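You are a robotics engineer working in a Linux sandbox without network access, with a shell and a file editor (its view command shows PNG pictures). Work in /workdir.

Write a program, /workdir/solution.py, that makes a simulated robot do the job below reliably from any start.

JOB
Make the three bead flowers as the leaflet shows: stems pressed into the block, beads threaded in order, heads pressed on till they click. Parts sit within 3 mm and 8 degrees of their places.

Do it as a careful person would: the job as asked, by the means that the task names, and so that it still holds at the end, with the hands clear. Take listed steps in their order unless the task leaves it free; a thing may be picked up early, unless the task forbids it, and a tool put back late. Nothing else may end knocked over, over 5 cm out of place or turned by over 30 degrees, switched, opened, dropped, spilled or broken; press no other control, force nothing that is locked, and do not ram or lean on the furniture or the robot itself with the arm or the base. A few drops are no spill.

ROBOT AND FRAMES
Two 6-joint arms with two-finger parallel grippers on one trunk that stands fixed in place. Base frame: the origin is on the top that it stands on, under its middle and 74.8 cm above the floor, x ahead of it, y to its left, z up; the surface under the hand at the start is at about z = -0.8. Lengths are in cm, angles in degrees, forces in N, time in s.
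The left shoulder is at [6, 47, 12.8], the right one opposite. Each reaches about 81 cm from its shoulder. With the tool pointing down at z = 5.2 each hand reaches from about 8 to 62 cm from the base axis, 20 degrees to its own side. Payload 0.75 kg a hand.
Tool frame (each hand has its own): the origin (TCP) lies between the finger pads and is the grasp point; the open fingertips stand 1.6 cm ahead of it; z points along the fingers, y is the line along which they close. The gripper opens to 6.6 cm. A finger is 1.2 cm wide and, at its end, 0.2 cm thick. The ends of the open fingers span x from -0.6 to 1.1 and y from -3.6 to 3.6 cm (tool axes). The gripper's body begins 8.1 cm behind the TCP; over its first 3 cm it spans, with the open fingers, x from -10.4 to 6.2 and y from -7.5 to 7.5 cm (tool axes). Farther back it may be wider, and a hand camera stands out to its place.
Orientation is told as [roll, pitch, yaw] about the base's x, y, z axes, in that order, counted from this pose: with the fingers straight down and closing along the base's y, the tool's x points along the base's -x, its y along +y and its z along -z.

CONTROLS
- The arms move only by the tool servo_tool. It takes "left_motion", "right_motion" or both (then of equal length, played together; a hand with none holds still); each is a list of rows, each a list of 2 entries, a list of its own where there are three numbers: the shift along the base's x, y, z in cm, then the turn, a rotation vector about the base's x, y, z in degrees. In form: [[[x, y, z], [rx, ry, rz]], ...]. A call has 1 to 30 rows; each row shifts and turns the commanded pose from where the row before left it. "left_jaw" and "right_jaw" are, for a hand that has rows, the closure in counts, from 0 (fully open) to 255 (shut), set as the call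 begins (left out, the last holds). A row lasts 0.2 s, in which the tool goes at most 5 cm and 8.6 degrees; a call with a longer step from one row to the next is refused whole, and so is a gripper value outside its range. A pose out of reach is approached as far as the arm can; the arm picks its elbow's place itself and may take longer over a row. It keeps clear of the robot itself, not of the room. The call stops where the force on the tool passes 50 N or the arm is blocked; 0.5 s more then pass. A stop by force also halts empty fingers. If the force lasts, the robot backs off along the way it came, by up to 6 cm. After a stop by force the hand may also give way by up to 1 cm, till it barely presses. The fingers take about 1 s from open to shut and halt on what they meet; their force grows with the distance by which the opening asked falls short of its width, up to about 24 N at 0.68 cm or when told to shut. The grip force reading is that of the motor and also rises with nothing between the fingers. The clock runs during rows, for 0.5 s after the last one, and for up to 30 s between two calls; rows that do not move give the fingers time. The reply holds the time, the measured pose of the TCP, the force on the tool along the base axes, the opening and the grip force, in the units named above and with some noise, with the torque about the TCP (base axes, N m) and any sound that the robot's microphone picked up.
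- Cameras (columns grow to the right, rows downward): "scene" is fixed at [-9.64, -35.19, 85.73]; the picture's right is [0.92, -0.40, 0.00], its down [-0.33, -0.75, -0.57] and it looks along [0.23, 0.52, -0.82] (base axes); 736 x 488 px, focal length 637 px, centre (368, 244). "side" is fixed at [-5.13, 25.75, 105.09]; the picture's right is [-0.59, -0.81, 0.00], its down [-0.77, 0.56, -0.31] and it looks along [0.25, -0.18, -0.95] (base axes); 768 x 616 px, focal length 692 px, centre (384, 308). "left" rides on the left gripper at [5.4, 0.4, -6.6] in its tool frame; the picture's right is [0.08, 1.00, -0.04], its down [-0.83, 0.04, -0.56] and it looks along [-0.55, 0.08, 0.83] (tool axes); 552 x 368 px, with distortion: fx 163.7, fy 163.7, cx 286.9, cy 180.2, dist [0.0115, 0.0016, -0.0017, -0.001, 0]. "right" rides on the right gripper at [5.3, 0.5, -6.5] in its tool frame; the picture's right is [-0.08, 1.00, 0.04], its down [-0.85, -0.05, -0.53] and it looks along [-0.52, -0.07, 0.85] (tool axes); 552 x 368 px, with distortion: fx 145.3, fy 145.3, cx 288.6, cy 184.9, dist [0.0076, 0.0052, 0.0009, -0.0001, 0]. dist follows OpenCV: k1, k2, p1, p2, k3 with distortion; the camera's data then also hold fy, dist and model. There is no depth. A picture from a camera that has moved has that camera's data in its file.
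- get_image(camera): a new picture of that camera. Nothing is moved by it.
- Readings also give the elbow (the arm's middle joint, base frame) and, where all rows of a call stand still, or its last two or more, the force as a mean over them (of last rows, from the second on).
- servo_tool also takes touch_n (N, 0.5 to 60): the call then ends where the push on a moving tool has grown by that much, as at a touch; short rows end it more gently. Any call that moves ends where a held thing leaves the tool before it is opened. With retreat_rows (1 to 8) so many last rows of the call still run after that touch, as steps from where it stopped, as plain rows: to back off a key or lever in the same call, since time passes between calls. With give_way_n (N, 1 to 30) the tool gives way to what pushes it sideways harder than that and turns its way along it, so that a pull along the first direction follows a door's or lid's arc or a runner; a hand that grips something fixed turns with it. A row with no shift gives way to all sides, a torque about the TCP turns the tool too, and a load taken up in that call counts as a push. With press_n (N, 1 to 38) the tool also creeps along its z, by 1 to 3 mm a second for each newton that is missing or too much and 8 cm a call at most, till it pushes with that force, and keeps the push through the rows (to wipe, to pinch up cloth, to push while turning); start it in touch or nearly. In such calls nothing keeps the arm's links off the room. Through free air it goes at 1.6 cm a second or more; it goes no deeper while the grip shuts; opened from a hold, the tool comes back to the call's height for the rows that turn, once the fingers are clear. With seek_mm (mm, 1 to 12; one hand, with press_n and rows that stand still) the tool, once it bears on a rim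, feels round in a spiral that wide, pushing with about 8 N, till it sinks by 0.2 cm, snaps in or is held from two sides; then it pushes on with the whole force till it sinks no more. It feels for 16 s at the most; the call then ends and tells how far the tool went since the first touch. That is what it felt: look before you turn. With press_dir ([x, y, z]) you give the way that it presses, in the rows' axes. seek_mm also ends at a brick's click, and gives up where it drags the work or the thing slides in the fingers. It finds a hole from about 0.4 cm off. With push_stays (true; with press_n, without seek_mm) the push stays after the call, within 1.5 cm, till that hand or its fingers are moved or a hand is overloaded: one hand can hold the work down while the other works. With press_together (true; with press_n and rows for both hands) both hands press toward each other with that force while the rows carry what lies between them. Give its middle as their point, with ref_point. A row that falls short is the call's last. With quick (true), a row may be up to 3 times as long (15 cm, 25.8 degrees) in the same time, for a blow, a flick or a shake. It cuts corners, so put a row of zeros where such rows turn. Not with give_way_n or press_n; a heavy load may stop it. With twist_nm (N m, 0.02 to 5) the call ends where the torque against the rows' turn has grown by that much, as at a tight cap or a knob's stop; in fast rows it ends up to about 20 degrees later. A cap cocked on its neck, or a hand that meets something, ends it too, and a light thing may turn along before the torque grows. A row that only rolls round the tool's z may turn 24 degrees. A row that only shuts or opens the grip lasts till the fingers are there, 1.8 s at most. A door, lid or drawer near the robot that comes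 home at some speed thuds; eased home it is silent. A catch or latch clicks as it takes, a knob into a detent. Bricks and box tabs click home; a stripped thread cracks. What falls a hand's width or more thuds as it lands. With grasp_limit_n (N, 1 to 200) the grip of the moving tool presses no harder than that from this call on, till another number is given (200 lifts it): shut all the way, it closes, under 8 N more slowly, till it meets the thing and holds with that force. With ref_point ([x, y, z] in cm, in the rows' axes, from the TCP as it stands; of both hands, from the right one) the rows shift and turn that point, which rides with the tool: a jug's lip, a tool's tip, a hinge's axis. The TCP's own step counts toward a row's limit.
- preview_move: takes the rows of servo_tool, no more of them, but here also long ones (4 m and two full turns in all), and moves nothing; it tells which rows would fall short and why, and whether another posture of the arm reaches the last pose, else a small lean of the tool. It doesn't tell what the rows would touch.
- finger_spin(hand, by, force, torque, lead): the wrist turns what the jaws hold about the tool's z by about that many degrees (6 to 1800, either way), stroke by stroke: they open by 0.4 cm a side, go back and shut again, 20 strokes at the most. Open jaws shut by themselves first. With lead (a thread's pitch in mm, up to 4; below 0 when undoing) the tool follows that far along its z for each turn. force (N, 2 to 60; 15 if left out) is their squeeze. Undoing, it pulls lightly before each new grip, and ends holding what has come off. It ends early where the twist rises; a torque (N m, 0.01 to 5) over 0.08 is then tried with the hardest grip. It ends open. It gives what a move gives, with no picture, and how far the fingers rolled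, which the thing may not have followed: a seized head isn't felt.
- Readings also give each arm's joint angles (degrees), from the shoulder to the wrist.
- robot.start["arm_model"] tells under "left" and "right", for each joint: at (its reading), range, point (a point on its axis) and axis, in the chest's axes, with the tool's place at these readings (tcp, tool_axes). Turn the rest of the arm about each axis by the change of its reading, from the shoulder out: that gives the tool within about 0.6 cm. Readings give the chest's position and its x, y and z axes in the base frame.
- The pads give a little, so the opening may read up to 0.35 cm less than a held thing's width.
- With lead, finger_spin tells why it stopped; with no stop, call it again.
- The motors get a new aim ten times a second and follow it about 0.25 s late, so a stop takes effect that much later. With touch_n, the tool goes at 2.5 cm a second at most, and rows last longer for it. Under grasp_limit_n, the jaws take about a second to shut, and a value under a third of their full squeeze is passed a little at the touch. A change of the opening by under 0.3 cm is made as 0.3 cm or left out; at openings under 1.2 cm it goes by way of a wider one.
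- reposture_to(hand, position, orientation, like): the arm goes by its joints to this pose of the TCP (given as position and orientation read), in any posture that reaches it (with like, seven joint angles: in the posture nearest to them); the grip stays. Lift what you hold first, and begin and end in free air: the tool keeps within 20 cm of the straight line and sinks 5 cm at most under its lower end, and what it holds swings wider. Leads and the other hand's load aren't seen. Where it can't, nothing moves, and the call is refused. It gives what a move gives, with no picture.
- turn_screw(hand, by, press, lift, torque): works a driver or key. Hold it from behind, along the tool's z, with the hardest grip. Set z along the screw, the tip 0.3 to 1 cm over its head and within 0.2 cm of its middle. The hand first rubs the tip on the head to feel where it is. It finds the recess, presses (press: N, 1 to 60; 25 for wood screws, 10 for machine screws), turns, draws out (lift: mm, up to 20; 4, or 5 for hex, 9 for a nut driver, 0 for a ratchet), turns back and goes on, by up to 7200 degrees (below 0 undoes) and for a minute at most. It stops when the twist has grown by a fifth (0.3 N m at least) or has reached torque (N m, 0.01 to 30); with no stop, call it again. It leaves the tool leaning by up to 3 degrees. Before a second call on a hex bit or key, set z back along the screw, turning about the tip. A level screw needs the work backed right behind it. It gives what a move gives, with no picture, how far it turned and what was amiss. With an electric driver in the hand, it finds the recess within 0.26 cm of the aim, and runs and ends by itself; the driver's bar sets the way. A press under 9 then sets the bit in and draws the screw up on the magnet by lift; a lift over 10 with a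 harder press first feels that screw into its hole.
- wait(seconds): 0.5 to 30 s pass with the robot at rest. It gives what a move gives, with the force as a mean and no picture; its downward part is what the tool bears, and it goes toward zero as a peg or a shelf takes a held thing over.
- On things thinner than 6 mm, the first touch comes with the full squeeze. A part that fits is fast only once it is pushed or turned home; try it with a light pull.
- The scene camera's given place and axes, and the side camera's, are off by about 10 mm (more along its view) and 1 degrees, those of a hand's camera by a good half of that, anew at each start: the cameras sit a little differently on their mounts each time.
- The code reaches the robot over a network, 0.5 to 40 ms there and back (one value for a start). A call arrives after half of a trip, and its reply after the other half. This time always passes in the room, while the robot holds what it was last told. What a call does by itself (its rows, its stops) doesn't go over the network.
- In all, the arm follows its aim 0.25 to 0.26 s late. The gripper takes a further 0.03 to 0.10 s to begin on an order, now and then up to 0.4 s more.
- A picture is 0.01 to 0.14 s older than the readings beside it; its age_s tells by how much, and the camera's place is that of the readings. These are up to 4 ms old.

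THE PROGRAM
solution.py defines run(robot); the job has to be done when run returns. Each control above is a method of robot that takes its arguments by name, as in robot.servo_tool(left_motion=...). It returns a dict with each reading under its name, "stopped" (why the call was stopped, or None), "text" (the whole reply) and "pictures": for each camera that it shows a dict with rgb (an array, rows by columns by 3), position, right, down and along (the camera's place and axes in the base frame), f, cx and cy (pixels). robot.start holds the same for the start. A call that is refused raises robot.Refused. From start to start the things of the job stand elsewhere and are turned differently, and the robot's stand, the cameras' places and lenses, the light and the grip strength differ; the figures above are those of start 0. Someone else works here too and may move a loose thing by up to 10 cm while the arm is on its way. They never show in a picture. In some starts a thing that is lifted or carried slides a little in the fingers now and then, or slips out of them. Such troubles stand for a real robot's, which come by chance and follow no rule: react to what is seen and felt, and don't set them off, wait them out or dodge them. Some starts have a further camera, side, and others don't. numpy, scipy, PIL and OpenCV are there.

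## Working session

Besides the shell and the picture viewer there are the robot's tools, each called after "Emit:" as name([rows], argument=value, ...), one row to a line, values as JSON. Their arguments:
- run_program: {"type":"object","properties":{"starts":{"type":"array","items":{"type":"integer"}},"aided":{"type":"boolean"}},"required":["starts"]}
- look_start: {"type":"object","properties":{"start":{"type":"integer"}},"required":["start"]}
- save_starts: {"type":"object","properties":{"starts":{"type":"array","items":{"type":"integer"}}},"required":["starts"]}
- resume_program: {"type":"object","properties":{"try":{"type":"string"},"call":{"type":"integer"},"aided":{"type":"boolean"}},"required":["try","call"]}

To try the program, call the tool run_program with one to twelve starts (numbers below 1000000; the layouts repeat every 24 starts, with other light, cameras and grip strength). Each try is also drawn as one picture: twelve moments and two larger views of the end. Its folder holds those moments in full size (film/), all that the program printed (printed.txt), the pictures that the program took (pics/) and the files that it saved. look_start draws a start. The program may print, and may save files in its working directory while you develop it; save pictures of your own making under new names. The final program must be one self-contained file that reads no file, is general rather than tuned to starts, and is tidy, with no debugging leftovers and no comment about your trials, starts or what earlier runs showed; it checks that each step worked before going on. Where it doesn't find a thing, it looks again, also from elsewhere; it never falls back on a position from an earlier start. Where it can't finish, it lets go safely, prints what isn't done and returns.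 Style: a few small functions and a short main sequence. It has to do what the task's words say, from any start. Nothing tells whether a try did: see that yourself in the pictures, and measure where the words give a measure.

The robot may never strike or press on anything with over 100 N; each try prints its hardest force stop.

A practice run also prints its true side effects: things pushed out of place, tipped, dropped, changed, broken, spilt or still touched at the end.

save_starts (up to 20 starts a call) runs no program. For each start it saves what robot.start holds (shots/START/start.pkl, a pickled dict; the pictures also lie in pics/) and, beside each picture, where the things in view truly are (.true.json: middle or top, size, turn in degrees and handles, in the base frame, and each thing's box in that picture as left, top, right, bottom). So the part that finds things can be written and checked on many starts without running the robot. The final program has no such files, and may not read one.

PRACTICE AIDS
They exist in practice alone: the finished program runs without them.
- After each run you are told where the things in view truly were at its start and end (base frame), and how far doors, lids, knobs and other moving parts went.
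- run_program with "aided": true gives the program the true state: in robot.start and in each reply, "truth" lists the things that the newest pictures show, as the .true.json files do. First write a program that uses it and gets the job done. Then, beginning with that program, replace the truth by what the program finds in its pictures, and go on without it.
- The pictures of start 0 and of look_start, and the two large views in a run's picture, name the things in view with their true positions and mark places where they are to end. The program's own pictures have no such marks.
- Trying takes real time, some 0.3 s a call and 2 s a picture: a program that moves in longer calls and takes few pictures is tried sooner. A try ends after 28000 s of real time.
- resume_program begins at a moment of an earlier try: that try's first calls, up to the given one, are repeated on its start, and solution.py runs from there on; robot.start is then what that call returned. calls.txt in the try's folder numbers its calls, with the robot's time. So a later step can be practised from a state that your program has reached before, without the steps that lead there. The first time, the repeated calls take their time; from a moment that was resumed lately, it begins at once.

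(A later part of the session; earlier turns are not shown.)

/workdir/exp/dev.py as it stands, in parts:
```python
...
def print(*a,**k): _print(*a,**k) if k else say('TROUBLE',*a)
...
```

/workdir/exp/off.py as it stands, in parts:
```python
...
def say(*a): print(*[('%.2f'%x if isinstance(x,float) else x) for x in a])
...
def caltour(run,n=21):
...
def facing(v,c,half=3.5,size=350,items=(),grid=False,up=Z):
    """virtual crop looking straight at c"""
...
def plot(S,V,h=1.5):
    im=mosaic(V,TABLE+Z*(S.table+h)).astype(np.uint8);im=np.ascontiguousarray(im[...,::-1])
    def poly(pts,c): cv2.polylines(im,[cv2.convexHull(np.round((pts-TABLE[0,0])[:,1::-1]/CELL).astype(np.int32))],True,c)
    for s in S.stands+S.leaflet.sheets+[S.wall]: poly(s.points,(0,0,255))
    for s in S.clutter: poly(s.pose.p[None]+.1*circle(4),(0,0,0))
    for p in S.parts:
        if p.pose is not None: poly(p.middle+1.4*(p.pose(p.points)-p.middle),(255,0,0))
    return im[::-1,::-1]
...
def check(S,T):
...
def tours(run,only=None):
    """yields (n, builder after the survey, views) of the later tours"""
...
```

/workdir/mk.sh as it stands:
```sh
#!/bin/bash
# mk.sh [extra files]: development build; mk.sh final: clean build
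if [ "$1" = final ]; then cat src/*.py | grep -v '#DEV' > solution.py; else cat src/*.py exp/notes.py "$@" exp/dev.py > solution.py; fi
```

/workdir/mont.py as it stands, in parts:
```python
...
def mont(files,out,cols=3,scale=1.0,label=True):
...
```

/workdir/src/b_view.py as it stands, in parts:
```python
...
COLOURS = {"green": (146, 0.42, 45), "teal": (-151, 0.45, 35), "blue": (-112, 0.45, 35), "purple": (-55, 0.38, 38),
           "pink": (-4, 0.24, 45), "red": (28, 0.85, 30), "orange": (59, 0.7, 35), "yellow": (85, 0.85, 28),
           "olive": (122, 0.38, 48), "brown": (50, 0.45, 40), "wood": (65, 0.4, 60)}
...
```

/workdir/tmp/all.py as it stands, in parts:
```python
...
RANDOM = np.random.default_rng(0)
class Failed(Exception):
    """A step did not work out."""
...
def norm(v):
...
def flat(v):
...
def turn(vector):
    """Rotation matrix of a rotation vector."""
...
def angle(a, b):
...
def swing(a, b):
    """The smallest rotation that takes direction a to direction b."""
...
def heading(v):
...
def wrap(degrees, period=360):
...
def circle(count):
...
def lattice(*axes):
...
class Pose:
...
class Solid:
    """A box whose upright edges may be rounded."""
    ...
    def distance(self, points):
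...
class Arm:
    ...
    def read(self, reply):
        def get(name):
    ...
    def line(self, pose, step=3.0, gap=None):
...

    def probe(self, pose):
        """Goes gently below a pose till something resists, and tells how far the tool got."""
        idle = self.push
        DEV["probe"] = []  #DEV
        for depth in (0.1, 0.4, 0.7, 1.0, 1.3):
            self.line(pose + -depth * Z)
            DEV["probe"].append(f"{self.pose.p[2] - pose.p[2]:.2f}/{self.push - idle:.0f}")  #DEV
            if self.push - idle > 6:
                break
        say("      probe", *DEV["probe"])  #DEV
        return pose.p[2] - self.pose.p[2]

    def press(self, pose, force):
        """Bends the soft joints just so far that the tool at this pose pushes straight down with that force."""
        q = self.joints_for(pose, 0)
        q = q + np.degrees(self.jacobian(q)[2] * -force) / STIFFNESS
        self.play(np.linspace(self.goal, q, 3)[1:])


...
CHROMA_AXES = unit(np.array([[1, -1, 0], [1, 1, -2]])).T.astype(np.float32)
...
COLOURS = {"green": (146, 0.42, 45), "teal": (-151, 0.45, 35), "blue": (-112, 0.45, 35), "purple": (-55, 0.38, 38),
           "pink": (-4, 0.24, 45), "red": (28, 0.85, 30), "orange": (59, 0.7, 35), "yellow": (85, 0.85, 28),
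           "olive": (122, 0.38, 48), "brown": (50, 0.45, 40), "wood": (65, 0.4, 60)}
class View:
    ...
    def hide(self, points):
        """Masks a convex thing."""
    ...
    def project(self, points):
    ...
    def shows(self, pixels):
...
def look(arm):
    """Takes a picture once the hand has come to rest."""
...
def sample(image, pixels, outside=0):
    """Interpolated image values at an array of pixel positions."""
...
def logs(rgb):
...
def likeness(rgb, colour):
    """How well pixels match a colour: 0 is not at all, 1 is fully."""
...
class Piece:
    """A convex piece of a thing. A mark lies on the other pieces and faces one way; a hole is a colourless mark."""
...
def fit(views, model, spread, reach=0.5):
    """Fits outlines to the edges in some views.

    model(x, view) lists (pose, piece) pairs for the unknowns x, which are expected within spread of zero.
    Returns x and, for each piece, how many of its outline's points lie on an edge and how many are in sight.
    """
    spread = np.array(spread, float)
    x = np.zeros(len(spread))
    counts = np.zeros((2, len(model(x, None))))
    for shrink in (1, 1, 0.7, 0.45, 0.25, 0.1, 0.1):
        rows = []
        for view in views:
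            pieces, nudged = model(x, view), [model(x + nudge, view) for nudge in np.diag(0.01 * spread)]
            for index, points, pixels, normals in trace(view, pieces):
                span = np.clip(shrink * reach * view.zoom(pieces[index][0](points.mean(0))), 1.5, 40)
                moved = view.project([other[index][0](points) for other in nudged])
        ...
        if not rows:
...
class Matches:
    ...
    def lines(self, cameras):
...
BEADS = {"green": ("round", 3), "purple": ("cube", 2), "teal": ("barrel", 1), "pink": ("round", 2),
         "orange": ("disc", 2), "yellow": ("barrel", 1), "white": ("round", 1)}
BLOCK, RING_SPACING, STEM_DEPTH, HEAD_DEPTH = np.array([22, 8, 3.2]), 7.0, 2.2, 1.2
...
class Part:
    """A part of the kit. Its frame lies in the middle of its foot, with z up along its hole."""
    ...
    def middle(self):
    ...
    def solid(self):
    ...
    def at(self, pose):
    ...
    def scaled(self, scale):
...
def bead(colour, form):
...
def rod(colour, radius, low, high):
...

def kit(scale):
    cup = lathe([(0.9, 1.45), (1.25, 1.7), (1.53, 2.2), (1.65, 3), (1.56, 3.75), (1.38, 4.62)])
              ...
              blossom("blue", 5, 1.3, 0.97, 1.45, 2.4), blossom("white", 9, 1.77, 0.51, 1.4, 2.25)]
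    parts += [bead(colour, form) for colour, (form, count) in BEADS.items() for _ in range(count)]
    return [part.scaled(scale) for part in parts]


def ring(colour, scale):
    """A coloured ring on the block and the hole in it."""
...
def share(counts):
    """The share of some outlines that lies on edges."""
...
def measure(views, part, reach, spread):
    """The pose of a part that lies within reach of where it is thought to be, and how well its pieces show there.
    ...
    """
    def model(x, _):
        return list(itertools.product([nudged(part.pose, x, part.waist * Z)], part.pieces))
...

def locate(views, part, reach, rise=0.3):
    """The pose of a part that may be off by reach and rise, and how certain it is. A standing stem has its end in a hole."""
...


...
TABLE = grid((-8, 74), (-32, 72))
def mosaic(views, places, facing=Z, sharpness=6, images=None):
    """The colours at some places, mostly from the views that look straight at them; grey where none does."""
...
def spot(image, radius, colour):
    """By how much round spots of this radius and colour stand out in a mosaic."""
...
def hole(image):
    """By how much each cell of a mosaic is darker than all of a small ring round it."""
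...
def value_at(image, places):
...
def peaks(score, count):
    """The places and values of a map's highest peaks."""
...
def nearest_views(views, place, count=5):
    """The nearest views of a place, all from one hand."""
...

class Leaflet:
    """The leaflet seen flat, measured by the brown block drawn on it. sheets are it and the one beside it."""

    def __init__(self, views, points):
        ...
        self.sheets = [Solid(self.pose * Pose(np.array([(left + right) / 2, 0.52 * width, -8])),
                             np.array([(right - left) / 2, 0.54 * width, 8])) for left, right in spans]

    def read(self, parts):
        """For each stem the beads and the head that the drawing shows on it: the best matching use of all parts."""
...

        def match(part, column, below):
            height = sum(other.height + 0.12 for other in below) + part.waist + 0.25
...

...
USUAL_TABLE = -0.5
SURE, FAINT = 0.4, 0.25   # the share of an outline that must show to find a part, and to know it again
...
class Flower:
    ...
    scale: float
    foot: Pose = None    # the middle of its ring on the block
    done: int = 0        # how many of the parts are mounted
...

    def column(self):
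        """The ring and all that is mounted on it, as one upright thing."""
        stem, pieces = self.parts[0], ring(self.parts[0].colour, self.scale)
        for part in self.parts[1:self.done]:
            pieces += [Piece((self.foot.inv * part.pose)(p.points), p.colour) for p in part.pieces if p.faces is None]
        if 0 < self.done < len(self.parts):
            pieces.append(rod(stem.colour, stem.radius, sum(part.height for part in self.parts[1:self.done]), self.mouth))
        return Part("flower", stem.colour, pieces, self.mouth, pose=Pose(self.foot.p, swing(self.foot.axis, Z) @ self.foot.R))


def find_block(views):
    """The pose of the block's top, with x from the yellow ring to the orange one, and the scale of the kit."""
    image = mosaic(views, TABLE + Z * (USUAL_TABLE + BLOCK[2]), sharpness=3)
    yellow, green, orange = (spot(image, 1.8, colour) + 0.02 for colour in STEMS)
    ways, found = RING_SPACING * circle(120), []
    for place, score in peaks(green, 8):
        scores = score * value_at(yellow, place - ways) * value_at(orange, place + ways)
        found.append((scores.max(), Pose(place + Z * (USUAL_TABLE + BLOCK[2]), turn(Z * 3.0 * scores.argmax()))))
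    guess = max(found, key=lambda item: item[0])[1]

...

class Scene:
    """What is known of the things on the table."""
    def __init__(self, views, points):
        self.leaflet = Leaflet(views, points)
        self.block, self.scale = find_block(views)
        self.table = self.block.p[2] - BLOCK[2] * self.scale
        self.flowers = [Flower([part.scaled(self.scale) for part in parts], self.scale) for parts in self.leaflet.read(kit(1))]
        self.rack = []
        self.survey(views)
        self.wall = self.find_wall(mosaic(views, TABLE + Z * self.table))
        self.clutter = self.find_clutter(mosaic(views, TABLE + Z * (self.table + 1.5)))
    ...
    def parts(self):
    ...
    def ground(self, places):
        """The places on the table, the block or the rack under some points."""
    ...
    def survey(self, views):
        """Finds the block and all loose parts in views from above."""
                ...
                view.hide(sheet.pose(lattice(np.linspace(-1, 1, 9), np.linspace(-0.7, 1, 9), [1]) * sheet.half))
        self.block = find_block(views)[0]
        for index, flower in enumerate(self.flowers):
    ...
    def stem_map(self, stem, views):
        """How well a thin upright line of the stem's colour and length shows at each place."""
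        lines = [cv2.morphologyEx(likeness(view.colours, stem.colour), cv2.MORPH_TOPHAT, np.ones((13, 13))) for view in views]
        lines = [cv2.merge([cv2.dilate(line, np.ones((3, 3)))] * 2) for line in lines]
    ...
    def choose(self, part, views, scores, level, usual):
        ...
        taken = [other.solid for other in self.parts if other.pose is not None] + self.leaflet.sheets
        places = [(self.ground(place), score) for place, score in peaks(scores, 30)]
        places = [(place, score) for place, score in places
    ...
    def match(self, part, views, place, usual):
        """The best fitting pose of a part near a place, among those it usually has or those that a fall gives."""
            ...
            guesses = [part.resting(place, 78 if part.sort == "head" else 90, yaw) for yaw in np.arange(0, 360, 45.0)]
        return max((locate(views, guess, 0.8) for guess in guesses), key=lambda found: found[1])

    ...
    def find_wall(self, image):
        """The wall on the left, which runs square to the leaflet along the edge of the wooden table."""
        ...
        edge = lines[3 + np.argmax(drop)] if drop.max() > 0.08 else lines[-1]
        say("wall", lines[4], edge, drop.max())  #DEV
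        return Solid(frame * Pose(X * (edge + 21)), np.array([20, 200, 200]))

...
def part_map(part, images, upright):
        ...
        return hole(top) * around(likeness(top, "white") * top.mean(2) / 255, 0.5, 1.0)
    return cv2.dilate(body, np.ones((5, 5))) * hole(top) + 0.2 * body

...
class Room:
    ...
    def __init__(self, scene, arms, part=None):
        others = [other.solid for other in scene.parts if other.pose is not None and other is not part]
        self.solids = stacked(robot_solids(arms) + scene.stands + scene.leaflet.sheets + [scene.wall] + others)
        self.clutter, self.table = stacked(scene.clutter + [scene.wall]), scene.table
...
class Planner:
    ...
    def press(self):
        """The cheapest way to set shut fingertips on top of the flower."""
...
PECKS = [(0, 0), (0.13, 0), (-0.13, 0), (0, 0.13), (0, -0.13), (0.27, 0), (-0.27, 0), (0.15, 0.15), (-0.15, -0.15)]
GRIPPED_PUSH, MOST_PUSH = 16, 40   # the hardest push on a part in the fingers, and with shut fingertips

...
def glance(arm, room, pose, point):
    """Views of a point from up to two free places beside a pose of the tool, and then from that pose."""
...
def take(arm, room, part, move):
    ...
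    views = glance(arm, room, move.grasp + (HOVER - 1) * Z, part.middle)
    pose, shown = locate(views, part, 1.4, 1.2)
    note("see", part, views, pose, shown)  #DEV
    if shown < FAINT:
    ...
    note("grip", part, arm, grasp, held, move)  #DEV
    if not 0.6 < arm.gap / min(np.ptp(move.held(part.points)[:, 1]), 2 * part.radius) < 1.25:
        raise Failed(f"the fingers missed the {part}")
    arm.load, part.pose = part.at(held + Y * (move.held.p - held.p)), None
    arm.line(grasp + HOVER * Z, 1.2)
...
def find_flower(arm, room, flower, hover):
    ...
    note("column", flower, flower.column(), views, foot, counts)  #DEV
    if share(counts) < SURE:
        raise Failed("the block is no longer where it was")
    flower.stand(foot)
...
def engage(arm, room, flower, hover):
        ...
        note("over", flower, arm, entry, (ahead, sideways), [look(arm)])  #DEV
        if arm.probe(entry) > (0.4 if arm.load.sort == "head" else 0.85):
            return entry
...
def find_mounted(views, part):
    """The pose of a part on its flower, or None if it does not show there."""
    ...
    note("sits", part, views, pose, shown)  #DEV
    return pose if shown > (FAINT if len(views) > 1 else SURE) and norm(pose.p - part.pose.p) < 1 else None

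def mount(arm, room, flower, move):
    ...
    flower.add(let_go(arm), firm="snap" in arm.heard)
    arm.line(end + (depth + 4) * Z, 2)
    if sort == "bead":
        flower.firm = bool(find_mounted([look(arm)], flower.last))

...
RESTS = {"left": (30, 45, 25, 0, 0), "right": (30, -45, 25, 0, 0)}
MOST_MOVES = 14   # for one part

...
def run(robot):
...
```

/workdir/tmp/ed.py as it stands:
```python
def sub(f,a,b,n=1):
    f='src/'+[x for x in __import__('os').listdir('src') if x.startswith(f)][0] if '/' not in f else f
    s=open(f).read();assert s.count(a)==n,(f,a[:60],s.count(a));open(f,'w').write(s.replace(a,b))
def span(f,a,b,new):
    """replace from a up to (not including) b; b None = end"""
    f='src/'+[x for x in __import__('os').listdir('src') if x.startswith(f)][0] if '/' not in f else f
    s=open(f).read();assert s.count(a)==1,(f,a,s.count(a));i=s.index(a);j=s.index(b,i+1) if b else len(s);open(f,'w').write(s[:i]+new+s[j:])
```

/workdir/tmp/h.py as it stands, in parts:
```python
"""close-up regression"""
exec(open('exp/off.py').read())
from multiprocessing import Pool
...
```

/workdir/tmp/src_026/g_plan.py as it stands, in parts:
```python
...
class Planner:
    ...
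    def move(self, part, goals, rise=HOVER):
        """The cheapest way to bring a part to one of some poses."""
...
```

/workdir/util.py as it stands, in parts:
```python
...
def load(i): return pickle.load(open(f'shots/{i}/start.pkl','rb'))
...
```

View /workdir/tmp/a.png

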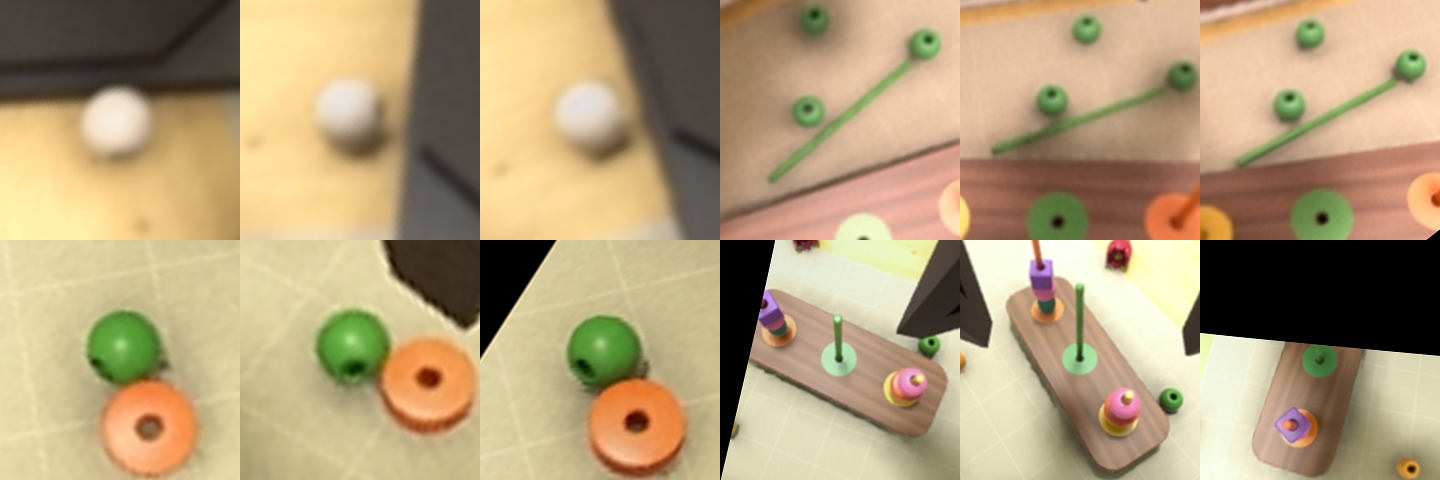

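```bash
cd /workdir && export OMP_NUM_THREADS=1 OPENBLAS_NUM_THREADS=1 && cat > tmp/a.py <<'EOF'
exec(open('tmp/ed.py').read())
# walls
sub('e_','''for left, right in spans]
''','''for left, right in spans]
        self.wall = wall(flat(self.pose.p), heading(-self.pose.axis), 0.62 * width)
''')
sub('e_','''class Leaflet:
    """The leaflet seen flat, measured by the brown block drawn on it. sheets are it and the one beside it."""''','''def wall(start, yaw, distance):
    return Solid(Pose(start, turn(Z * yaw)) * Pose(X * (distance + 20)), np.array([20, 200, 200]))


class Leaflet:
    """The leaflet seen flat, measured by the brown block drawn on it. It and the sheet beside it stand before a wall."""''')
sub('f_','return Solid(frame * Pose(X * (edge + 21)), np.array([20, 200, 200]))','return wall(frame.p, heading(frame.R[:, 0]), edge + 1)')
sub('f_','        say("wall", lines[4], edge, drop.max())  #DEV\n','')
sub('f_','self.wall = self.find_wall(mosaic(views, TABLE + Z * self.table))','self.walls = [self.leaflet.wall, self.find_wall(mosaic(views, TABLE + Z * self.table))]')
sub('g_','[scene.wall]','scene.walls',2)
sub('exp/off.py','[S.wall]','S.walls')
# block
span('f_','    def column(self):','class Scene:','''    def column(self):
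        """The ring and all that surely is mounted on it, as one upright thing."""
        stem, count = self.parts[0], len(self.parts) - len(self.to_do)
        pieces = ring(stem.colour, self.scale)
        for part in self.parts[1:count][-2:]:
            pieces += [Piece((self.foot.inv * part.pose)(p.points), p.colour) for p in part.pieces if p.faces is None]
        if 0 < count < len(self.parts):
            pieces.append(rod(stem.colour, stem.radius, sum(part.height for part in self.parts[1:count]), self.mouth))
        return Part("flower", stem.colour, pieces, self.mouth, pose=Pose(self.foot.p, swing(self.foot.axis, Z) @ self.foot.R))

    def map(self, views):
        """How much each place looks like the flower's uppermost bead or head, or like its ring."""
        if self.done < 2:
            return spot(mosaic(views, TABLE + Z * self.foot.p, sharpness=3), 1.8, self.parts[0].colour)
        return np.max([spot(mosaic(views, TABLE + Z * part.middle, sharpness=3), part.radius, part.colour)
                       for part in self.parts[1:self.done][-2:]], 0)


''')
sub('f_','''    foot: Pose = None    # the middle''','''    foot: Pose           # the middle''')
span('f_','        self.block, self.scale = find_block(views)','        self.rack = []','''        orders, foot = self.leaflet.read(kit()), Pose(Z * (USUAL_TABLE + BLOCK[2]))
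        self.block, self.scale = find_block(views, [Flower(parts, 1, foot) for parts in orders], 0.06)
        self.table = self.block.p[2] - BLOCK[2] * self.scale
        self.flowers = [Flower([part.scaled(self.scale) for part in parts], self.scale, self.block) for parts in orders]
''')
sub('f_','class Scene:','''def find_block(views, flowers, stretch):
    """The pose of the block's top, with x from the first ring to the last, and by how much it is larger than thought."""
    first, second, third = (flower.map(views) + 0.02 for flower in flowers)
    spacing, columns = RING_SPACING * flowers[0].scale, [flower.column().pieces for flower in flowers]
    found = []
    for place, score in peaks(second, 12):
        scores = score * value_at(first, place - spacing * circle(120)) * value_at(third, place + spacing * circle(120))
        found.append((scores.max(), Pose(place + Z * flowers[1].foot.p, turn(Z * 3.0 * scores.argmax()))))
    guess = max(found, key=lambda item: item[0])[1]

    def model(x):
        top = Pose(guess.p + x[:3], turn(Z * x[3]) @ guess.R * (1 + x[4]))
        return [(top * Pose(X * spacing * (i - 1)), piece) for i, pieces in enumerate(columns) for piece in pieces]
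    x, counts = fit(nearest_views(views, guess.p, 8), model, [1, 1, 0.6, 5, stretch], 1.0)
    say("   block", share(counts))  #DEV
    if share(counts) < FAINT:
        raise Failed("the block was not found")
    return Pose(guess.p + x[:3], turn(Z * x[3]) @ guess.R), 1 + x[4]


class Scene:''')
sub('f_','find_block(views)[0]','find_block(views, self.flowers, 0.001)[0]')
sub('d_','def kit(scale):','def kit():')
sub('d_','''    parts += [bead(colour, form) for colour, (form, count) in BEADS.items() for _ in range(count)]
    return [part.scaled(scale) for part in parts]''','''    return parts + [bead(colour, form) for colour, (form, count) in BEADS.items() for _ in range(count)]''')
sub('d_','def model(x, _):','def model(x):')
sub('b_','model(x, view) lists','model(x) lists')
sub('b_','len(model(x, None))','len(model(x))')
sub('b_','''        rows = []
        for view in views:
            pieces, nudged = model(x, view), [model(x + nudge, view) for nudge in np.diag(0.01 * spread)]
''','''        pieces, nudged, rows = model(x), [model(x + nudge) for nudge in np.diag(0.01 * spread)], []
        for view in views:
''')
# survey
sub('f_','likeness(view.colours, stem.colour), cv2.MORPH_TOPHAT, np.ones((13, 13))) for view in views]','likeness(view.colours, stem.pieces[0].colour), cv2.MORPH_TOPHAT, np.ones((13, 13)))\n                 for view in views]')
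span('f_','        places = [(self.ground(place), score) for place, score in peaks','    def match(','''        places = [(self.ground(place), score) for place, score in peaks(scores, 50)]
        places = [(place, score) for place, score in places
                  if all(solid.distance(place + Z) > 0.4 for solid in taken) and (level is None or abs(place[2] - level) < 1)]
        best = (SURE if usual else SURE + 0.2) ** 3 * 0.4
        for place, score in places[:12]:
            pose, shown = self.match(part, views, place, usual) if 0.7 * score > best else (None, 0)
            if shown > 0.3: say("  ", part, usual, pose.p, shown, float(score))  #DEV
            if shown > SURE and shown**3 * score > best and all(solid.distance(pose(Z * part.waist)) > 0.4 for solid in taken):
                part.pose, best = pose, shown**3 * score

''')
sub('f_','return cv2.dilate(body, np.ones((5, 5))) * hole(top) + 0.2 * body','return (cv2.dilate(body, np.ones((5, 5))) + 0.2) * hole(top) + 0.2 * body')
# acting
span('a_','    def probe(self, pose):','    def press(self','''    def probe(self, pose, depth):
        """Goes gently down from a pose, and tells how far the tool got before something resisted."""
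        idle = self.push
        DEV["probe"] = []  #DEV
        for step in np.arange(0.1, depth, 0.3):
            self.line(pose + -step * Z)
            DEV["probe"].append(f"{self.pose.p[2] - pose.p[2]:.2f}/{self.push - idle:.0f}")  #DEV
            if self.push - idle > 4.5:
                say("      probe", *DEV["probe"])  #DEV
                return pose.p[2] - self.pose.p[2]
        say("      probe", *DEV["probe"])  #DEV
        return np.inf

''')
sub('h_','if arm.probe(entry) > (0.4 if arm.load.sort == "head" else 0.85):','if arm.probe(entry, FREE_WAY[arm.load.sort] + 0.4) > FREE_WAY[arm.load.sort]:')
sub('h_','GRIPPED_PUSH, MOST_PUSH = 16, 40 ','FREE_WAY = {"stem": 1.55, "bead": 1.25, "head": 0.65}   # a part that gets this far is not on a rim\nGRIPPED_PUSH, MOST_PUSH = 16, 40 ')
sub('h_','''    pose, shown = locate(views, part, 1.4, 1.2)
''','''    found = [locate(views, part.at(part.pose + rise * Z), 1.4, 0.8) for rise in (0, 0.9, -0.9)]
    pose, shown = max(found, key=lambda item: item[1] - 0.02 * norm(item[0].p - part.pose.p))
''')
sub('h_','if not 0.6 < arm.gap / min(np.ptp(move.held(part.points)[:, 1]), 2 * part.radius) < 1.25:','if abs(arm.gap - np.ptp(move.held(part.points)[:, 1])) > (0.42 if part.sort == "bead" else 0.45 + 0.2 * part.radius):')
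sub('h_','''    if share(counts) < SURE:
        raise Failed("the block is''','''    if np.sort(counts[0] / (counts[1] + 8))[-2:].mean() < SURE:
        raise Failed("the block is''')
sub('h_','if shown > (FAINT if len(views) > 1 else SURE) and','if shown > SURE and')
sub('h_','find_mounted([look(arm)], flower.last)','find_mounted(glance(arm, room, hover, flower.foot.p), flower.last)')
sub('h_','    arm.line(end + (depth + 4) * Z, 2)','    arm.line(hover, 2)')
EOF
python tmp/a.py; grep -h 'grip miss' runs/02[89]*/out.txt | sed 's/.*gap \([0-9.]*\) \([0-9.]*\).*/\1 \2/' | awk '{k=sprintf("%.0f",$2*1); d=$1-$2; if(!(k in a)||d<a[k])a[k]=d; if(!(k in b)||d>b[k])b[k]=d} END{for(k in a)print k,a[k],b[k]}'
cat > tmp/s.py <<'EOF'
exec(open('exp/off.py').read())
from multiprocessing import Pool
if sys.argv[-1]!='v': say=lambda *a:None
def one(run):
    A,V,T,P=caltour(run);t=time.time()
    try: S=Scene(V,P)
    except Failed as e: return print(run,e)
    c=check(S,T);bad=[(n,e.round(1).tolist()) for n,e in c[3] if norm(e)>1]
    ly=[str(p) for p in S.parts if p.pose and p.upright==(p.colour=='red')]
    print(run[-3:],*([bad,c[5],ly] if bad or c[5] or ly else []),end=' | ',flush=True);pickle.dump(S,open('tmp/scene_%s.pkl'%run[5:],'wb'))
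with Pool(2) as P: P.map(one,sorted(sum([glob.glob('runs/'+a+'*') for a in sys.argv[1:] if a!='v'],[])),1)
EOF
time python tmp/s.py 022 029
```

```text
1 -0.48 -0.08
2 -0.53 -0.09
3 -0.63 -0.07
4 -0.08 -0.01
5 -0.19 0.07
t73 | t72 | t74 | t75 | t77 | t76 | t78 | t79 | t80 [('green stem', [-0.7, 0.4, -0.7])] [] [] | t81 | t83 | t82 | t84 | t85 | t86 | t87 | t88 | t89 | 
real	1m40.290s
user	3m9.055s
sys	0m2.474s
```

```bash
cd /workdir && export OMP_NUM_THREADS=1 OPENBLAS_NUM_THREADS=1 && grep -h 'grip miss' runs/02[5-9]*/out.txt | sed 's/.*gap \([0-9.]*\) \([0-9.]*\).*/\1 \2/' | awk '$2<1{printf "%s ",$1}'; echo; grep -A6 'grip miss.*gap 0.[123]' runs/02[89]*/out.txt | cut -c1-150 | head -8; cat > tmp/t.py <<'EOF'
"""t.py RUN n...: redo later surveys"""
exec(open('exp/off.py').read())
if sys.argv[-1]!='v': say=lambda *a:a[0]=='   block' and print('%.2f'%a[1],end=' ')
for n,B,V in tours(sys.argv[1],[int(a) for a in sys.argv[2:] if a!='v'] or None):
    S=B.scene;t=time.time()
    try: S.survey(V)
    except Failed as e: print(n,e);continue
    print(n,'%.0fs'%(time.time()-t),S.block.p.round(1),round(heading(S.block.R[:,0]),1),'missing',[str(p) for p in S.loose if p.pose is None],[(str(p),p.middle.round(1).tolist(),round(heading(p.pose.axis)),round(angle(p.pose.axis,Z))) for p in S.loose if p.pose and (p.upright==(p.colour=='red') or p.pose.p[2]>S.table+2)],flush=True)
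EOF
python tmp/t.py 029_start84 252 558 916 970 1024 > tmp/o1 2>&1 & (python tmp/t.py 029_start85 840 885; python tmp/t.py 029_start87 262 312 357) ; wait; cat tmp/o1
```

```text
0.49 0.50 0.52 0.49 0.49 0.51 0.50 0.52 0.49 0.49 0.51 0.50 0.52 0.50 0.49 0.47 0.49 0.48 0.48 0.48 0.46 0.46 0.46 0.46 0.46 0.49 0.54 0.54 0.51 0.48 0.48 0.49 
0.66 840 12s [21.3 23.7  2.1] 174.1 missing ['white bead'] []
0.67 885 8s [21.3 23.7  2.2] 174.1 missing [] [('white bead', [8.7, 34.0, 0.1], 92, 90)]
0.82 262 11s [27.   7.1  3. ] -113.8 missing [] []
0.69 312 21s [27.   7.2  3. ] -113.8 missing ['green stem', 'red head'] []
0.82 357 17s [27.   7.2  3. ] -113.8 missing ['green stem'] []
0.76 252 8s [29.5 23.   2.1] -96.6 missing [] []
0.71 558 10s [29.5 23.   2. ] -96.5 missing ['teal bead'] []
0.74 916 7s [31.2 30.1  2.1] -91.7 missing [] []
0.71 970 6s [31.1 30.2  2. ] -91.6 missing [] []
0.68 1024 6s [31.1 30.2  2. ] -91.6 missing [] []
```

```bash
cd /workdir && export OMP_NUM_THREADS=1 OPENBLAS_NUM_THREADS=1 && cat > tmp/a.py <<'EOF'
exec(open('tmp/ed.py').read())
span('h_','    if abs(arm.gap - np.ptp','    arm.load, part.pose =','''    width = min(np.ptp(move.held(part.points)[:, 1]), 2 * part.radius)
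    if not 0.87 * width - 0.13 < arm.gap < 1.2 * width:
        raise Failed(f"the fingers have no good hold of the {part}")
''')
sub('f_','''        return max((locate(views, guess, 0.8) for guess in guesses), key=lambda found: found[1])''','''        pose, _ = max((locate(views, guess, 0.9) for guess in guesses), key=lambda found: found[1])
        return locate(views, part.at(pose), 0.6)''')
sub('f_','''        best = (SURE if usual else SURE + 0.2) ** 3 * 0.4
''','''        best = 0.03 if usual else 0.06
''')
sub('f_','if shown > SURE and shown**3','if shown > SURE + 0.1 and shown**3')
sub('i_','MOST_MOVES = 14','MOST_MOVES = 7')
EOF
python tmp/a.py; python tmp/t.py 029_start87 262 312 400; python tmp/s.py 022 029; (python tmp/plan.py 'runs/029_start8[456]' > tmp/o1 &  python tmp/plan.py 'runs/029_start8[789]'; wait; cat tmp/o1); ./mk.sh
```

```text
0.82 262 13s [27.   7.1  3. ] -113.8 missing ['green stem'] []
0.69 312 17s [27.   7.2  3. ] -113.8 missing ['green stem'] []
0.73 400 55s [27.   7.2  3. ] -113.9 missing ['green stem', 'red head', 'white head'] []
t73 | t72 | t74 | t75 | t76 | t77 | t79 | t78 [('white bead', [99.1, 98.8, 99.1])] ['white bead'] [] | t80 [('green stem', [-0.6, 0.4, -1.4])] [] [] | t81 | t82 | t83 | t85 | t84 [('white bead', [98.8, 99.1, 99.4])] ['white bead'] [] | t86 | t88 | t87 | t89 | 87 7s pinb r5(10,10); redh l11(30,-48) l2(0,0)
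88 7s redh l11(-30,48) l2(0,0)
89 15s bluh l10(-20,-20); whih r4(10,10) l2(0,0); redh l11(0,0) l11(30,-48) l2(0,0)Traceback (most recent call last):
  File "/workdir/tmp/plan.py", line 19, in <module>
    f.done+=1;f.stand(f.foot)
              ~~~~~~~^^^^^^^^
  File "tmp/all.py", line 881, in stand
    part.pose = foot * Pose(Z * self.seat(index), turn(Z * heading((foot.inv * part.pose).R[:, 0])))
                                                                    ~~~~~~~~~^~~~~~~~~~~
  File "tmp/all.py", line 83, in __mul__
    return Pose(self(other.p), self.R @ other.R)
                     ^^^^^^^
AttributeError: 'NoneType' object has no attribute 'p'
```

```bash
cd /workdir && export OMP_NUM_THREADS=1 OPENBLAS_NUM_THREADS=1 && python tmp/s.py 022 029 v > tmp/o1; grep 'white bead' tmp/o1 | awk '{printf "%s/%s ",$(NF-1),$NF}'; echo; grep 'red head' tmp/o1 | awk '{printf "%s/%s ",$(NF-1),$NF}'; echo;  grep 'white head' tmp/o1 | awk '{printf "%s/%s ",$(NF-1),$NF}'; echo; grep -v 'white\|red\|block' tmp/o1 | awk '$(NF-1)<0.62 && NF>4{printf "%s %s %s/%s; ",$1,$2,$(NF-1),$NF}'; python tmp/t.py 029_start87 400 v | grep head | cut -c1-100; cat > tmp/a.py <<'EOF'
exec(open('exp/off.py').read())
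ims=[]
for run in('022_start78','029_start84'):
    A,V,T,P=caltour('runs/'+run);S=pickle.load(open('tmp/scene_%s.pkl'%run,'rb'));p=[p for p in S.parts if str(p)=='white bead'][0];c=S.ground(np.array(T[8]['centre']))
    pose,s=S.match(p,V,c,True);W=nearest_views(V,c+2*Z);print(s,measure(W,p.at(pose),.3,[.1]*5)[1].round());ims+=[shown(v,p.at(pose),None,2.5,160) for v in W[:4]]
for n,B,V in tours('029_start87',[400]):
    for c in ([48.6,34,1],[13.1,-1.4,1]): ims+=[facing(v,c,4,160) for v in nearest_views(V,np.array(c))[:4]]
mont(ims,'tmp/a.png',8)
EOF
python tmp/a.py
```

```text
0.79/0.87 0.58/0.85 0.81/0.93 0.61/0.90 0.71/0.66 0.69/0.96 0.58/0.83 0.45/0.88 0.40/0.24 0.33/0.12 0.30/0.11 0.34/0.11 0.45/0.10 0.44/0.64 block/0.97 0.79/0.85 0.75/0.88 0.71/0.90 0.30/0.62 0.83/0.88 0.62/0.83 0.45/0.94 0.38/0.17 0.37/0.63 0.37/0.60 block/0.99 0.85/0.88 0.76/0.74 0.86/0.88 0.82/0.93 
0.83/0.65 0.81/0.75 0.79/0.61 0.77/0.53 0.83/0.81 0.84/0.51 0.83/0.89 0.83/0.64 0.78/0.86 0.86/0.73 0.71/0.24 0.88/0.78 0.81/0.61 0.85/0.67 0.86/0.67 0.70/0.17 0.84/0.50 0.78/0.92 
0.85/0.42 0.85/0.70 0.92/0.50 0.86/0.65 0.35/0.71 0.77/0.61 0.72/0.51 0.48/0.42 0.39/0.62 0.82/0.61 0.87/0.64 0.77/0.59 0.40/0.51 0.40/0.57 0.87/0.39 0.66/0.45 0.85/0.43 0.33/0.74 0.70/0.40 0.32/0.26 0.49/0.68 0.83/0.49 0.30/0.48 0.90/0.67 0.74/0.28 0.42/0.17 0.30/0.16 0.89/1.13 0.36/0.65 0.87/0.53 
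purple bead 0.59/1.45; purple bead 0.59/1.45; pink bead 0.61/1.30; purple bead 0.61/1.40; purple bead 0.61/1.40; yellow bead 0.33/0.91; yellow bead 0.32/0.88; blue head 0.56/0.68;    blue head True [35.19 31.16  0.03] 0.94 0.46
   white head True [ 12.72 -16.25  -0.43] 0.33 0.30
   white head True [12.98 -1.74 -0.03] 0.40 0.27
   white head True [41.35 13.   -0.3 ] 0.30 0.15
   white head False [ -6.3  -31.21   1.84] 0.35 0.72
400 60s [27.   7.2  3. ] -113.9 missing ['green stem', 'red head', 'white head'] []
0.4579884824886213 [[ 82.  26.   0.]
 [134.  70.   0.]]
0.6915864768878435 [[ 66.  56.   0.]
 [121.  56.   0.]]
```

View /workdir/tmp/a.png

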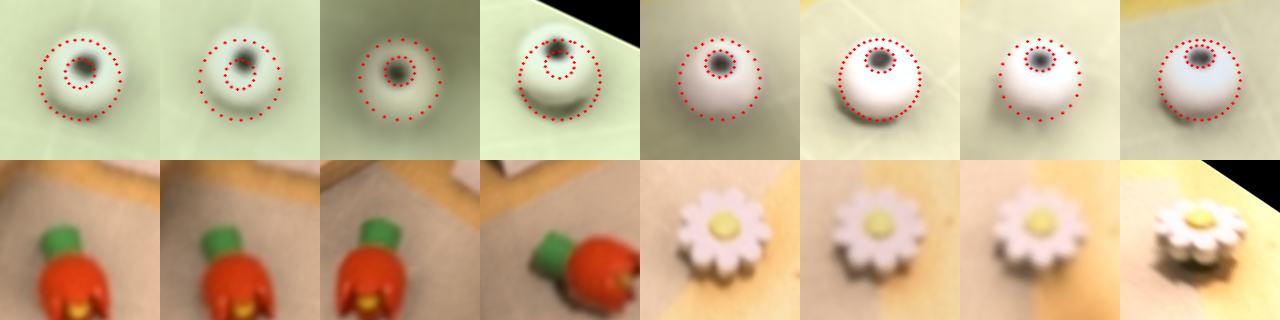

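```bash
cd /workdir && export OMP_NUM_THREADS=1 OPENBLAS_NUM_THREADS=1 && cat > tmp/a.py <<'EOF'
exec(open('tmp/ed.py').read())
sub('f_','''        pose, _ = max((locate(views, guess, 0.9) for guess in guesses), key=lambda found: found[1])
        return locate(views, part.at(pose), 0.6)''','''        pose, shown = surest(locate(views, guess, 0.9) for guess in guesses)
        for change in RANDOM.normal(0, [0.3, 0.3, 0.6, 0, 0, 15], (8, 6)):
            if 0.2 < shown < 0.7:
                pose, shown = surest([(pose, shown), locate(views, part.at(nudged(pose, change, part.waist * Z)), 0.7)])
        return pose, shown''')
sub('f_','if shown > SURE + 0.1 and shown**3','if shown > SURE and shown**3')
sub('f_','best = 0.03 if usual else 0.06','best = 0.04 if usual and part.sort != "stem" else 0.07')
sub('d_','def locate(','''def surest(found):
    return max(found, key=lambda item: item[1])


def locate(''')
exec(open('exp/off.py').read())
for n,B,V in tours('029_start87',[400]):
    S=B.scene;c=np.array([49.2,35,1.8]);print(S.leaflet.sheets[0].distance(c))
    for v in V:
        a=v.shows(v.project(c))
        for sheet in S.leaflet.sheets: v.hide(sheet.pose(lattice(np.linspace(-1, 1, 9), np.linspace(-0.7, 1, 9), [1]) * sheet.half))
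        if a: C=sample(v.colours,v.project(c));ch=logs(C)@CHROMA_AXES;print(v.shows(v.project(c)),C.round(),round(heading(ch)),norm(ch).round(2),likeness(C,'red').round(2))
EOF
python tmp/a.py
```

```text
4.443214193331926
True [155. 170. 152.] 142 0.08 0.0
True [171. 190. 172.] 153 0.08 0.0
True [173. 197. 174.] 151 0.1 0.0
True [188. 210. 187.] 149 0.09 0.0
True [145. 167. 142.] 143 0.12 0.0
True [143. 161. 125.] 119 0.17 0.0
True [137. 164. 137.] 150 0.14 0.0
True [158. 171. 157.] 146 0.06 0.0
True [178. 182. 172.] 111 0.04 0.0
True [162. 189. 162.] 149 0.12 0.0
True [114. 149.  96.] 127 0.29 0.0
```

```bash
cd /workdir && export OMP_NUM_THREADS=1 OPENBLAS_NUM_THREADS=1 && cat > tmp/a.py <<'EOF'
exec(open('exp/off.py').read())
import collections
R=collections.defaultdict(list)
for run in sorted(glob.glob('runs/022*')+glob.glob('runs/029*')):
    A,V,T,P=caltour(run);S=pickle.load(open('tmp/scene_%s.pkl'%run[5:],'rb'))
    for p in S.parts:
        if p.pose and p.sort!='stem':
            for a in A:
                W=nearest_views([v for v in V if v.arm is a and norm(v.pose.p-p.middle)<42],p.middle)
                if W: ch=np.median([logs(sample(v.colours,v.project(p.middle+.6*p.radius*circle(8)+.3*Z)))@CHROMA_AXES for v in W],(0,1));R[p.colour].append((wrap(heading(ch)-COLOURS.get(p.colour,[0])[0]),norm(ch)))
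                if W and p.colour=='red' and '87' in run: print(p.middle,R['red'][-1])
for k,v in R.items(): print(k,COLOURS.get(k),np.percentile(v,[0,5,50,95,100],0).T.round(2).tolist())
EOF
python tmp/a.py
```

```text
[45.74 34.07  1.74] (np.float32(32.400208), np.float32(1.452643))
green (146, 0.42, 45) [[-19.12, -13.72, 0.88, 14.84, 20.56], [0.32, 0.37, 0.48, 0.58, 0.62]]
orange (59, 0.7, 35) [[-7.7, -4.0, 8.52, 17.22, 26.15], [0.2, 0.25, 0.54, 1.12, 1.61]]
pink (-4, 0.24, 45) [[-17.42, -12.6, 3.75, 17.95, 23.14], [0.12, 0.17, 0.31, 0.38, 0.39]]
blue (-112, 0.45, 35) [[-9.11, -8.41, -1.15, 3.24, 5.27], [0.29, 0.4, 0.62, 0.78, 0.81]]
purple (-55, 0.38, 38) [[-5.22, -4.07, 0.81, 12.39, 15.04], [0.25, 0.29, 0.4, 0.5, 0.52]]
yellow (85, 0.85, 28) [[-8.86, -6.61, -1.64, 1.1, 2.64], [0.58, 0.59, 0.82, 1.45, 1.63]]
white None [[-156.11, -150.0, -106.19, 111.05, 180.0], [0.0, 0.0, 0.02, 0.06, 0.08]]
red (28, 0.85, 30) [[-17.45, -14.99, 11.8, 28.96, 32.4], [0.74, 0.75, 0.86, 1.31, 1.45]]
teal (-151, 0.45, 35) [[-9.25, -7.81, 0.78, 8.65, 10.92], [0.36, 0.42, 0.63, 0.81, 0.85]]
```

```bash
cd /workdir && export OMP_NUM_THREADS=1 OPENBLAS_NUM_THREADS=1 && sed -i 's/"red": (28, 0.85, 30), "orange": (59, 0.7, 35)/"red": (37, 0.9, 38), "orange": (63, 0.7, 35)/' src/b_view.py && python tmp/t.py 029_start87 262 400; python tmp/s.py 022 029; (python tmp/plan.py 'runs/029_start8[456]'); ./mk.sh; cp -r src tmp/src_030
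```

```text
0.83 262 13s [27.   7.1  3. ] -113.8 missing ['green stem'] []
0.74 400 62s [27.   7.2  3. ] -113.9 missing ['green stem', 'white head'] []
t72 | t73 | t74 | t75 | t76 | t77 | t78 | t79 | t80 [('green stem', [-0.7, 0.4, -0.7])] [] [] | t81 | t83 | t82 | t84 | t85 | t86 | t88 | t87 | t89 | 84 14s bluh r5(10,10) l2(0,0); redh l11(0,0) l10(30,-48) l2(0,0)
85 8s greb l6(-30,-30); redh l11(-30,48) l2(0,0)
86 10s greb l7(-20,-20); teab r5(20,20); greb l5(-20,-20); greb r4(0,0) l2(0,0); redh l16(30,-48) l2(0,0)
```

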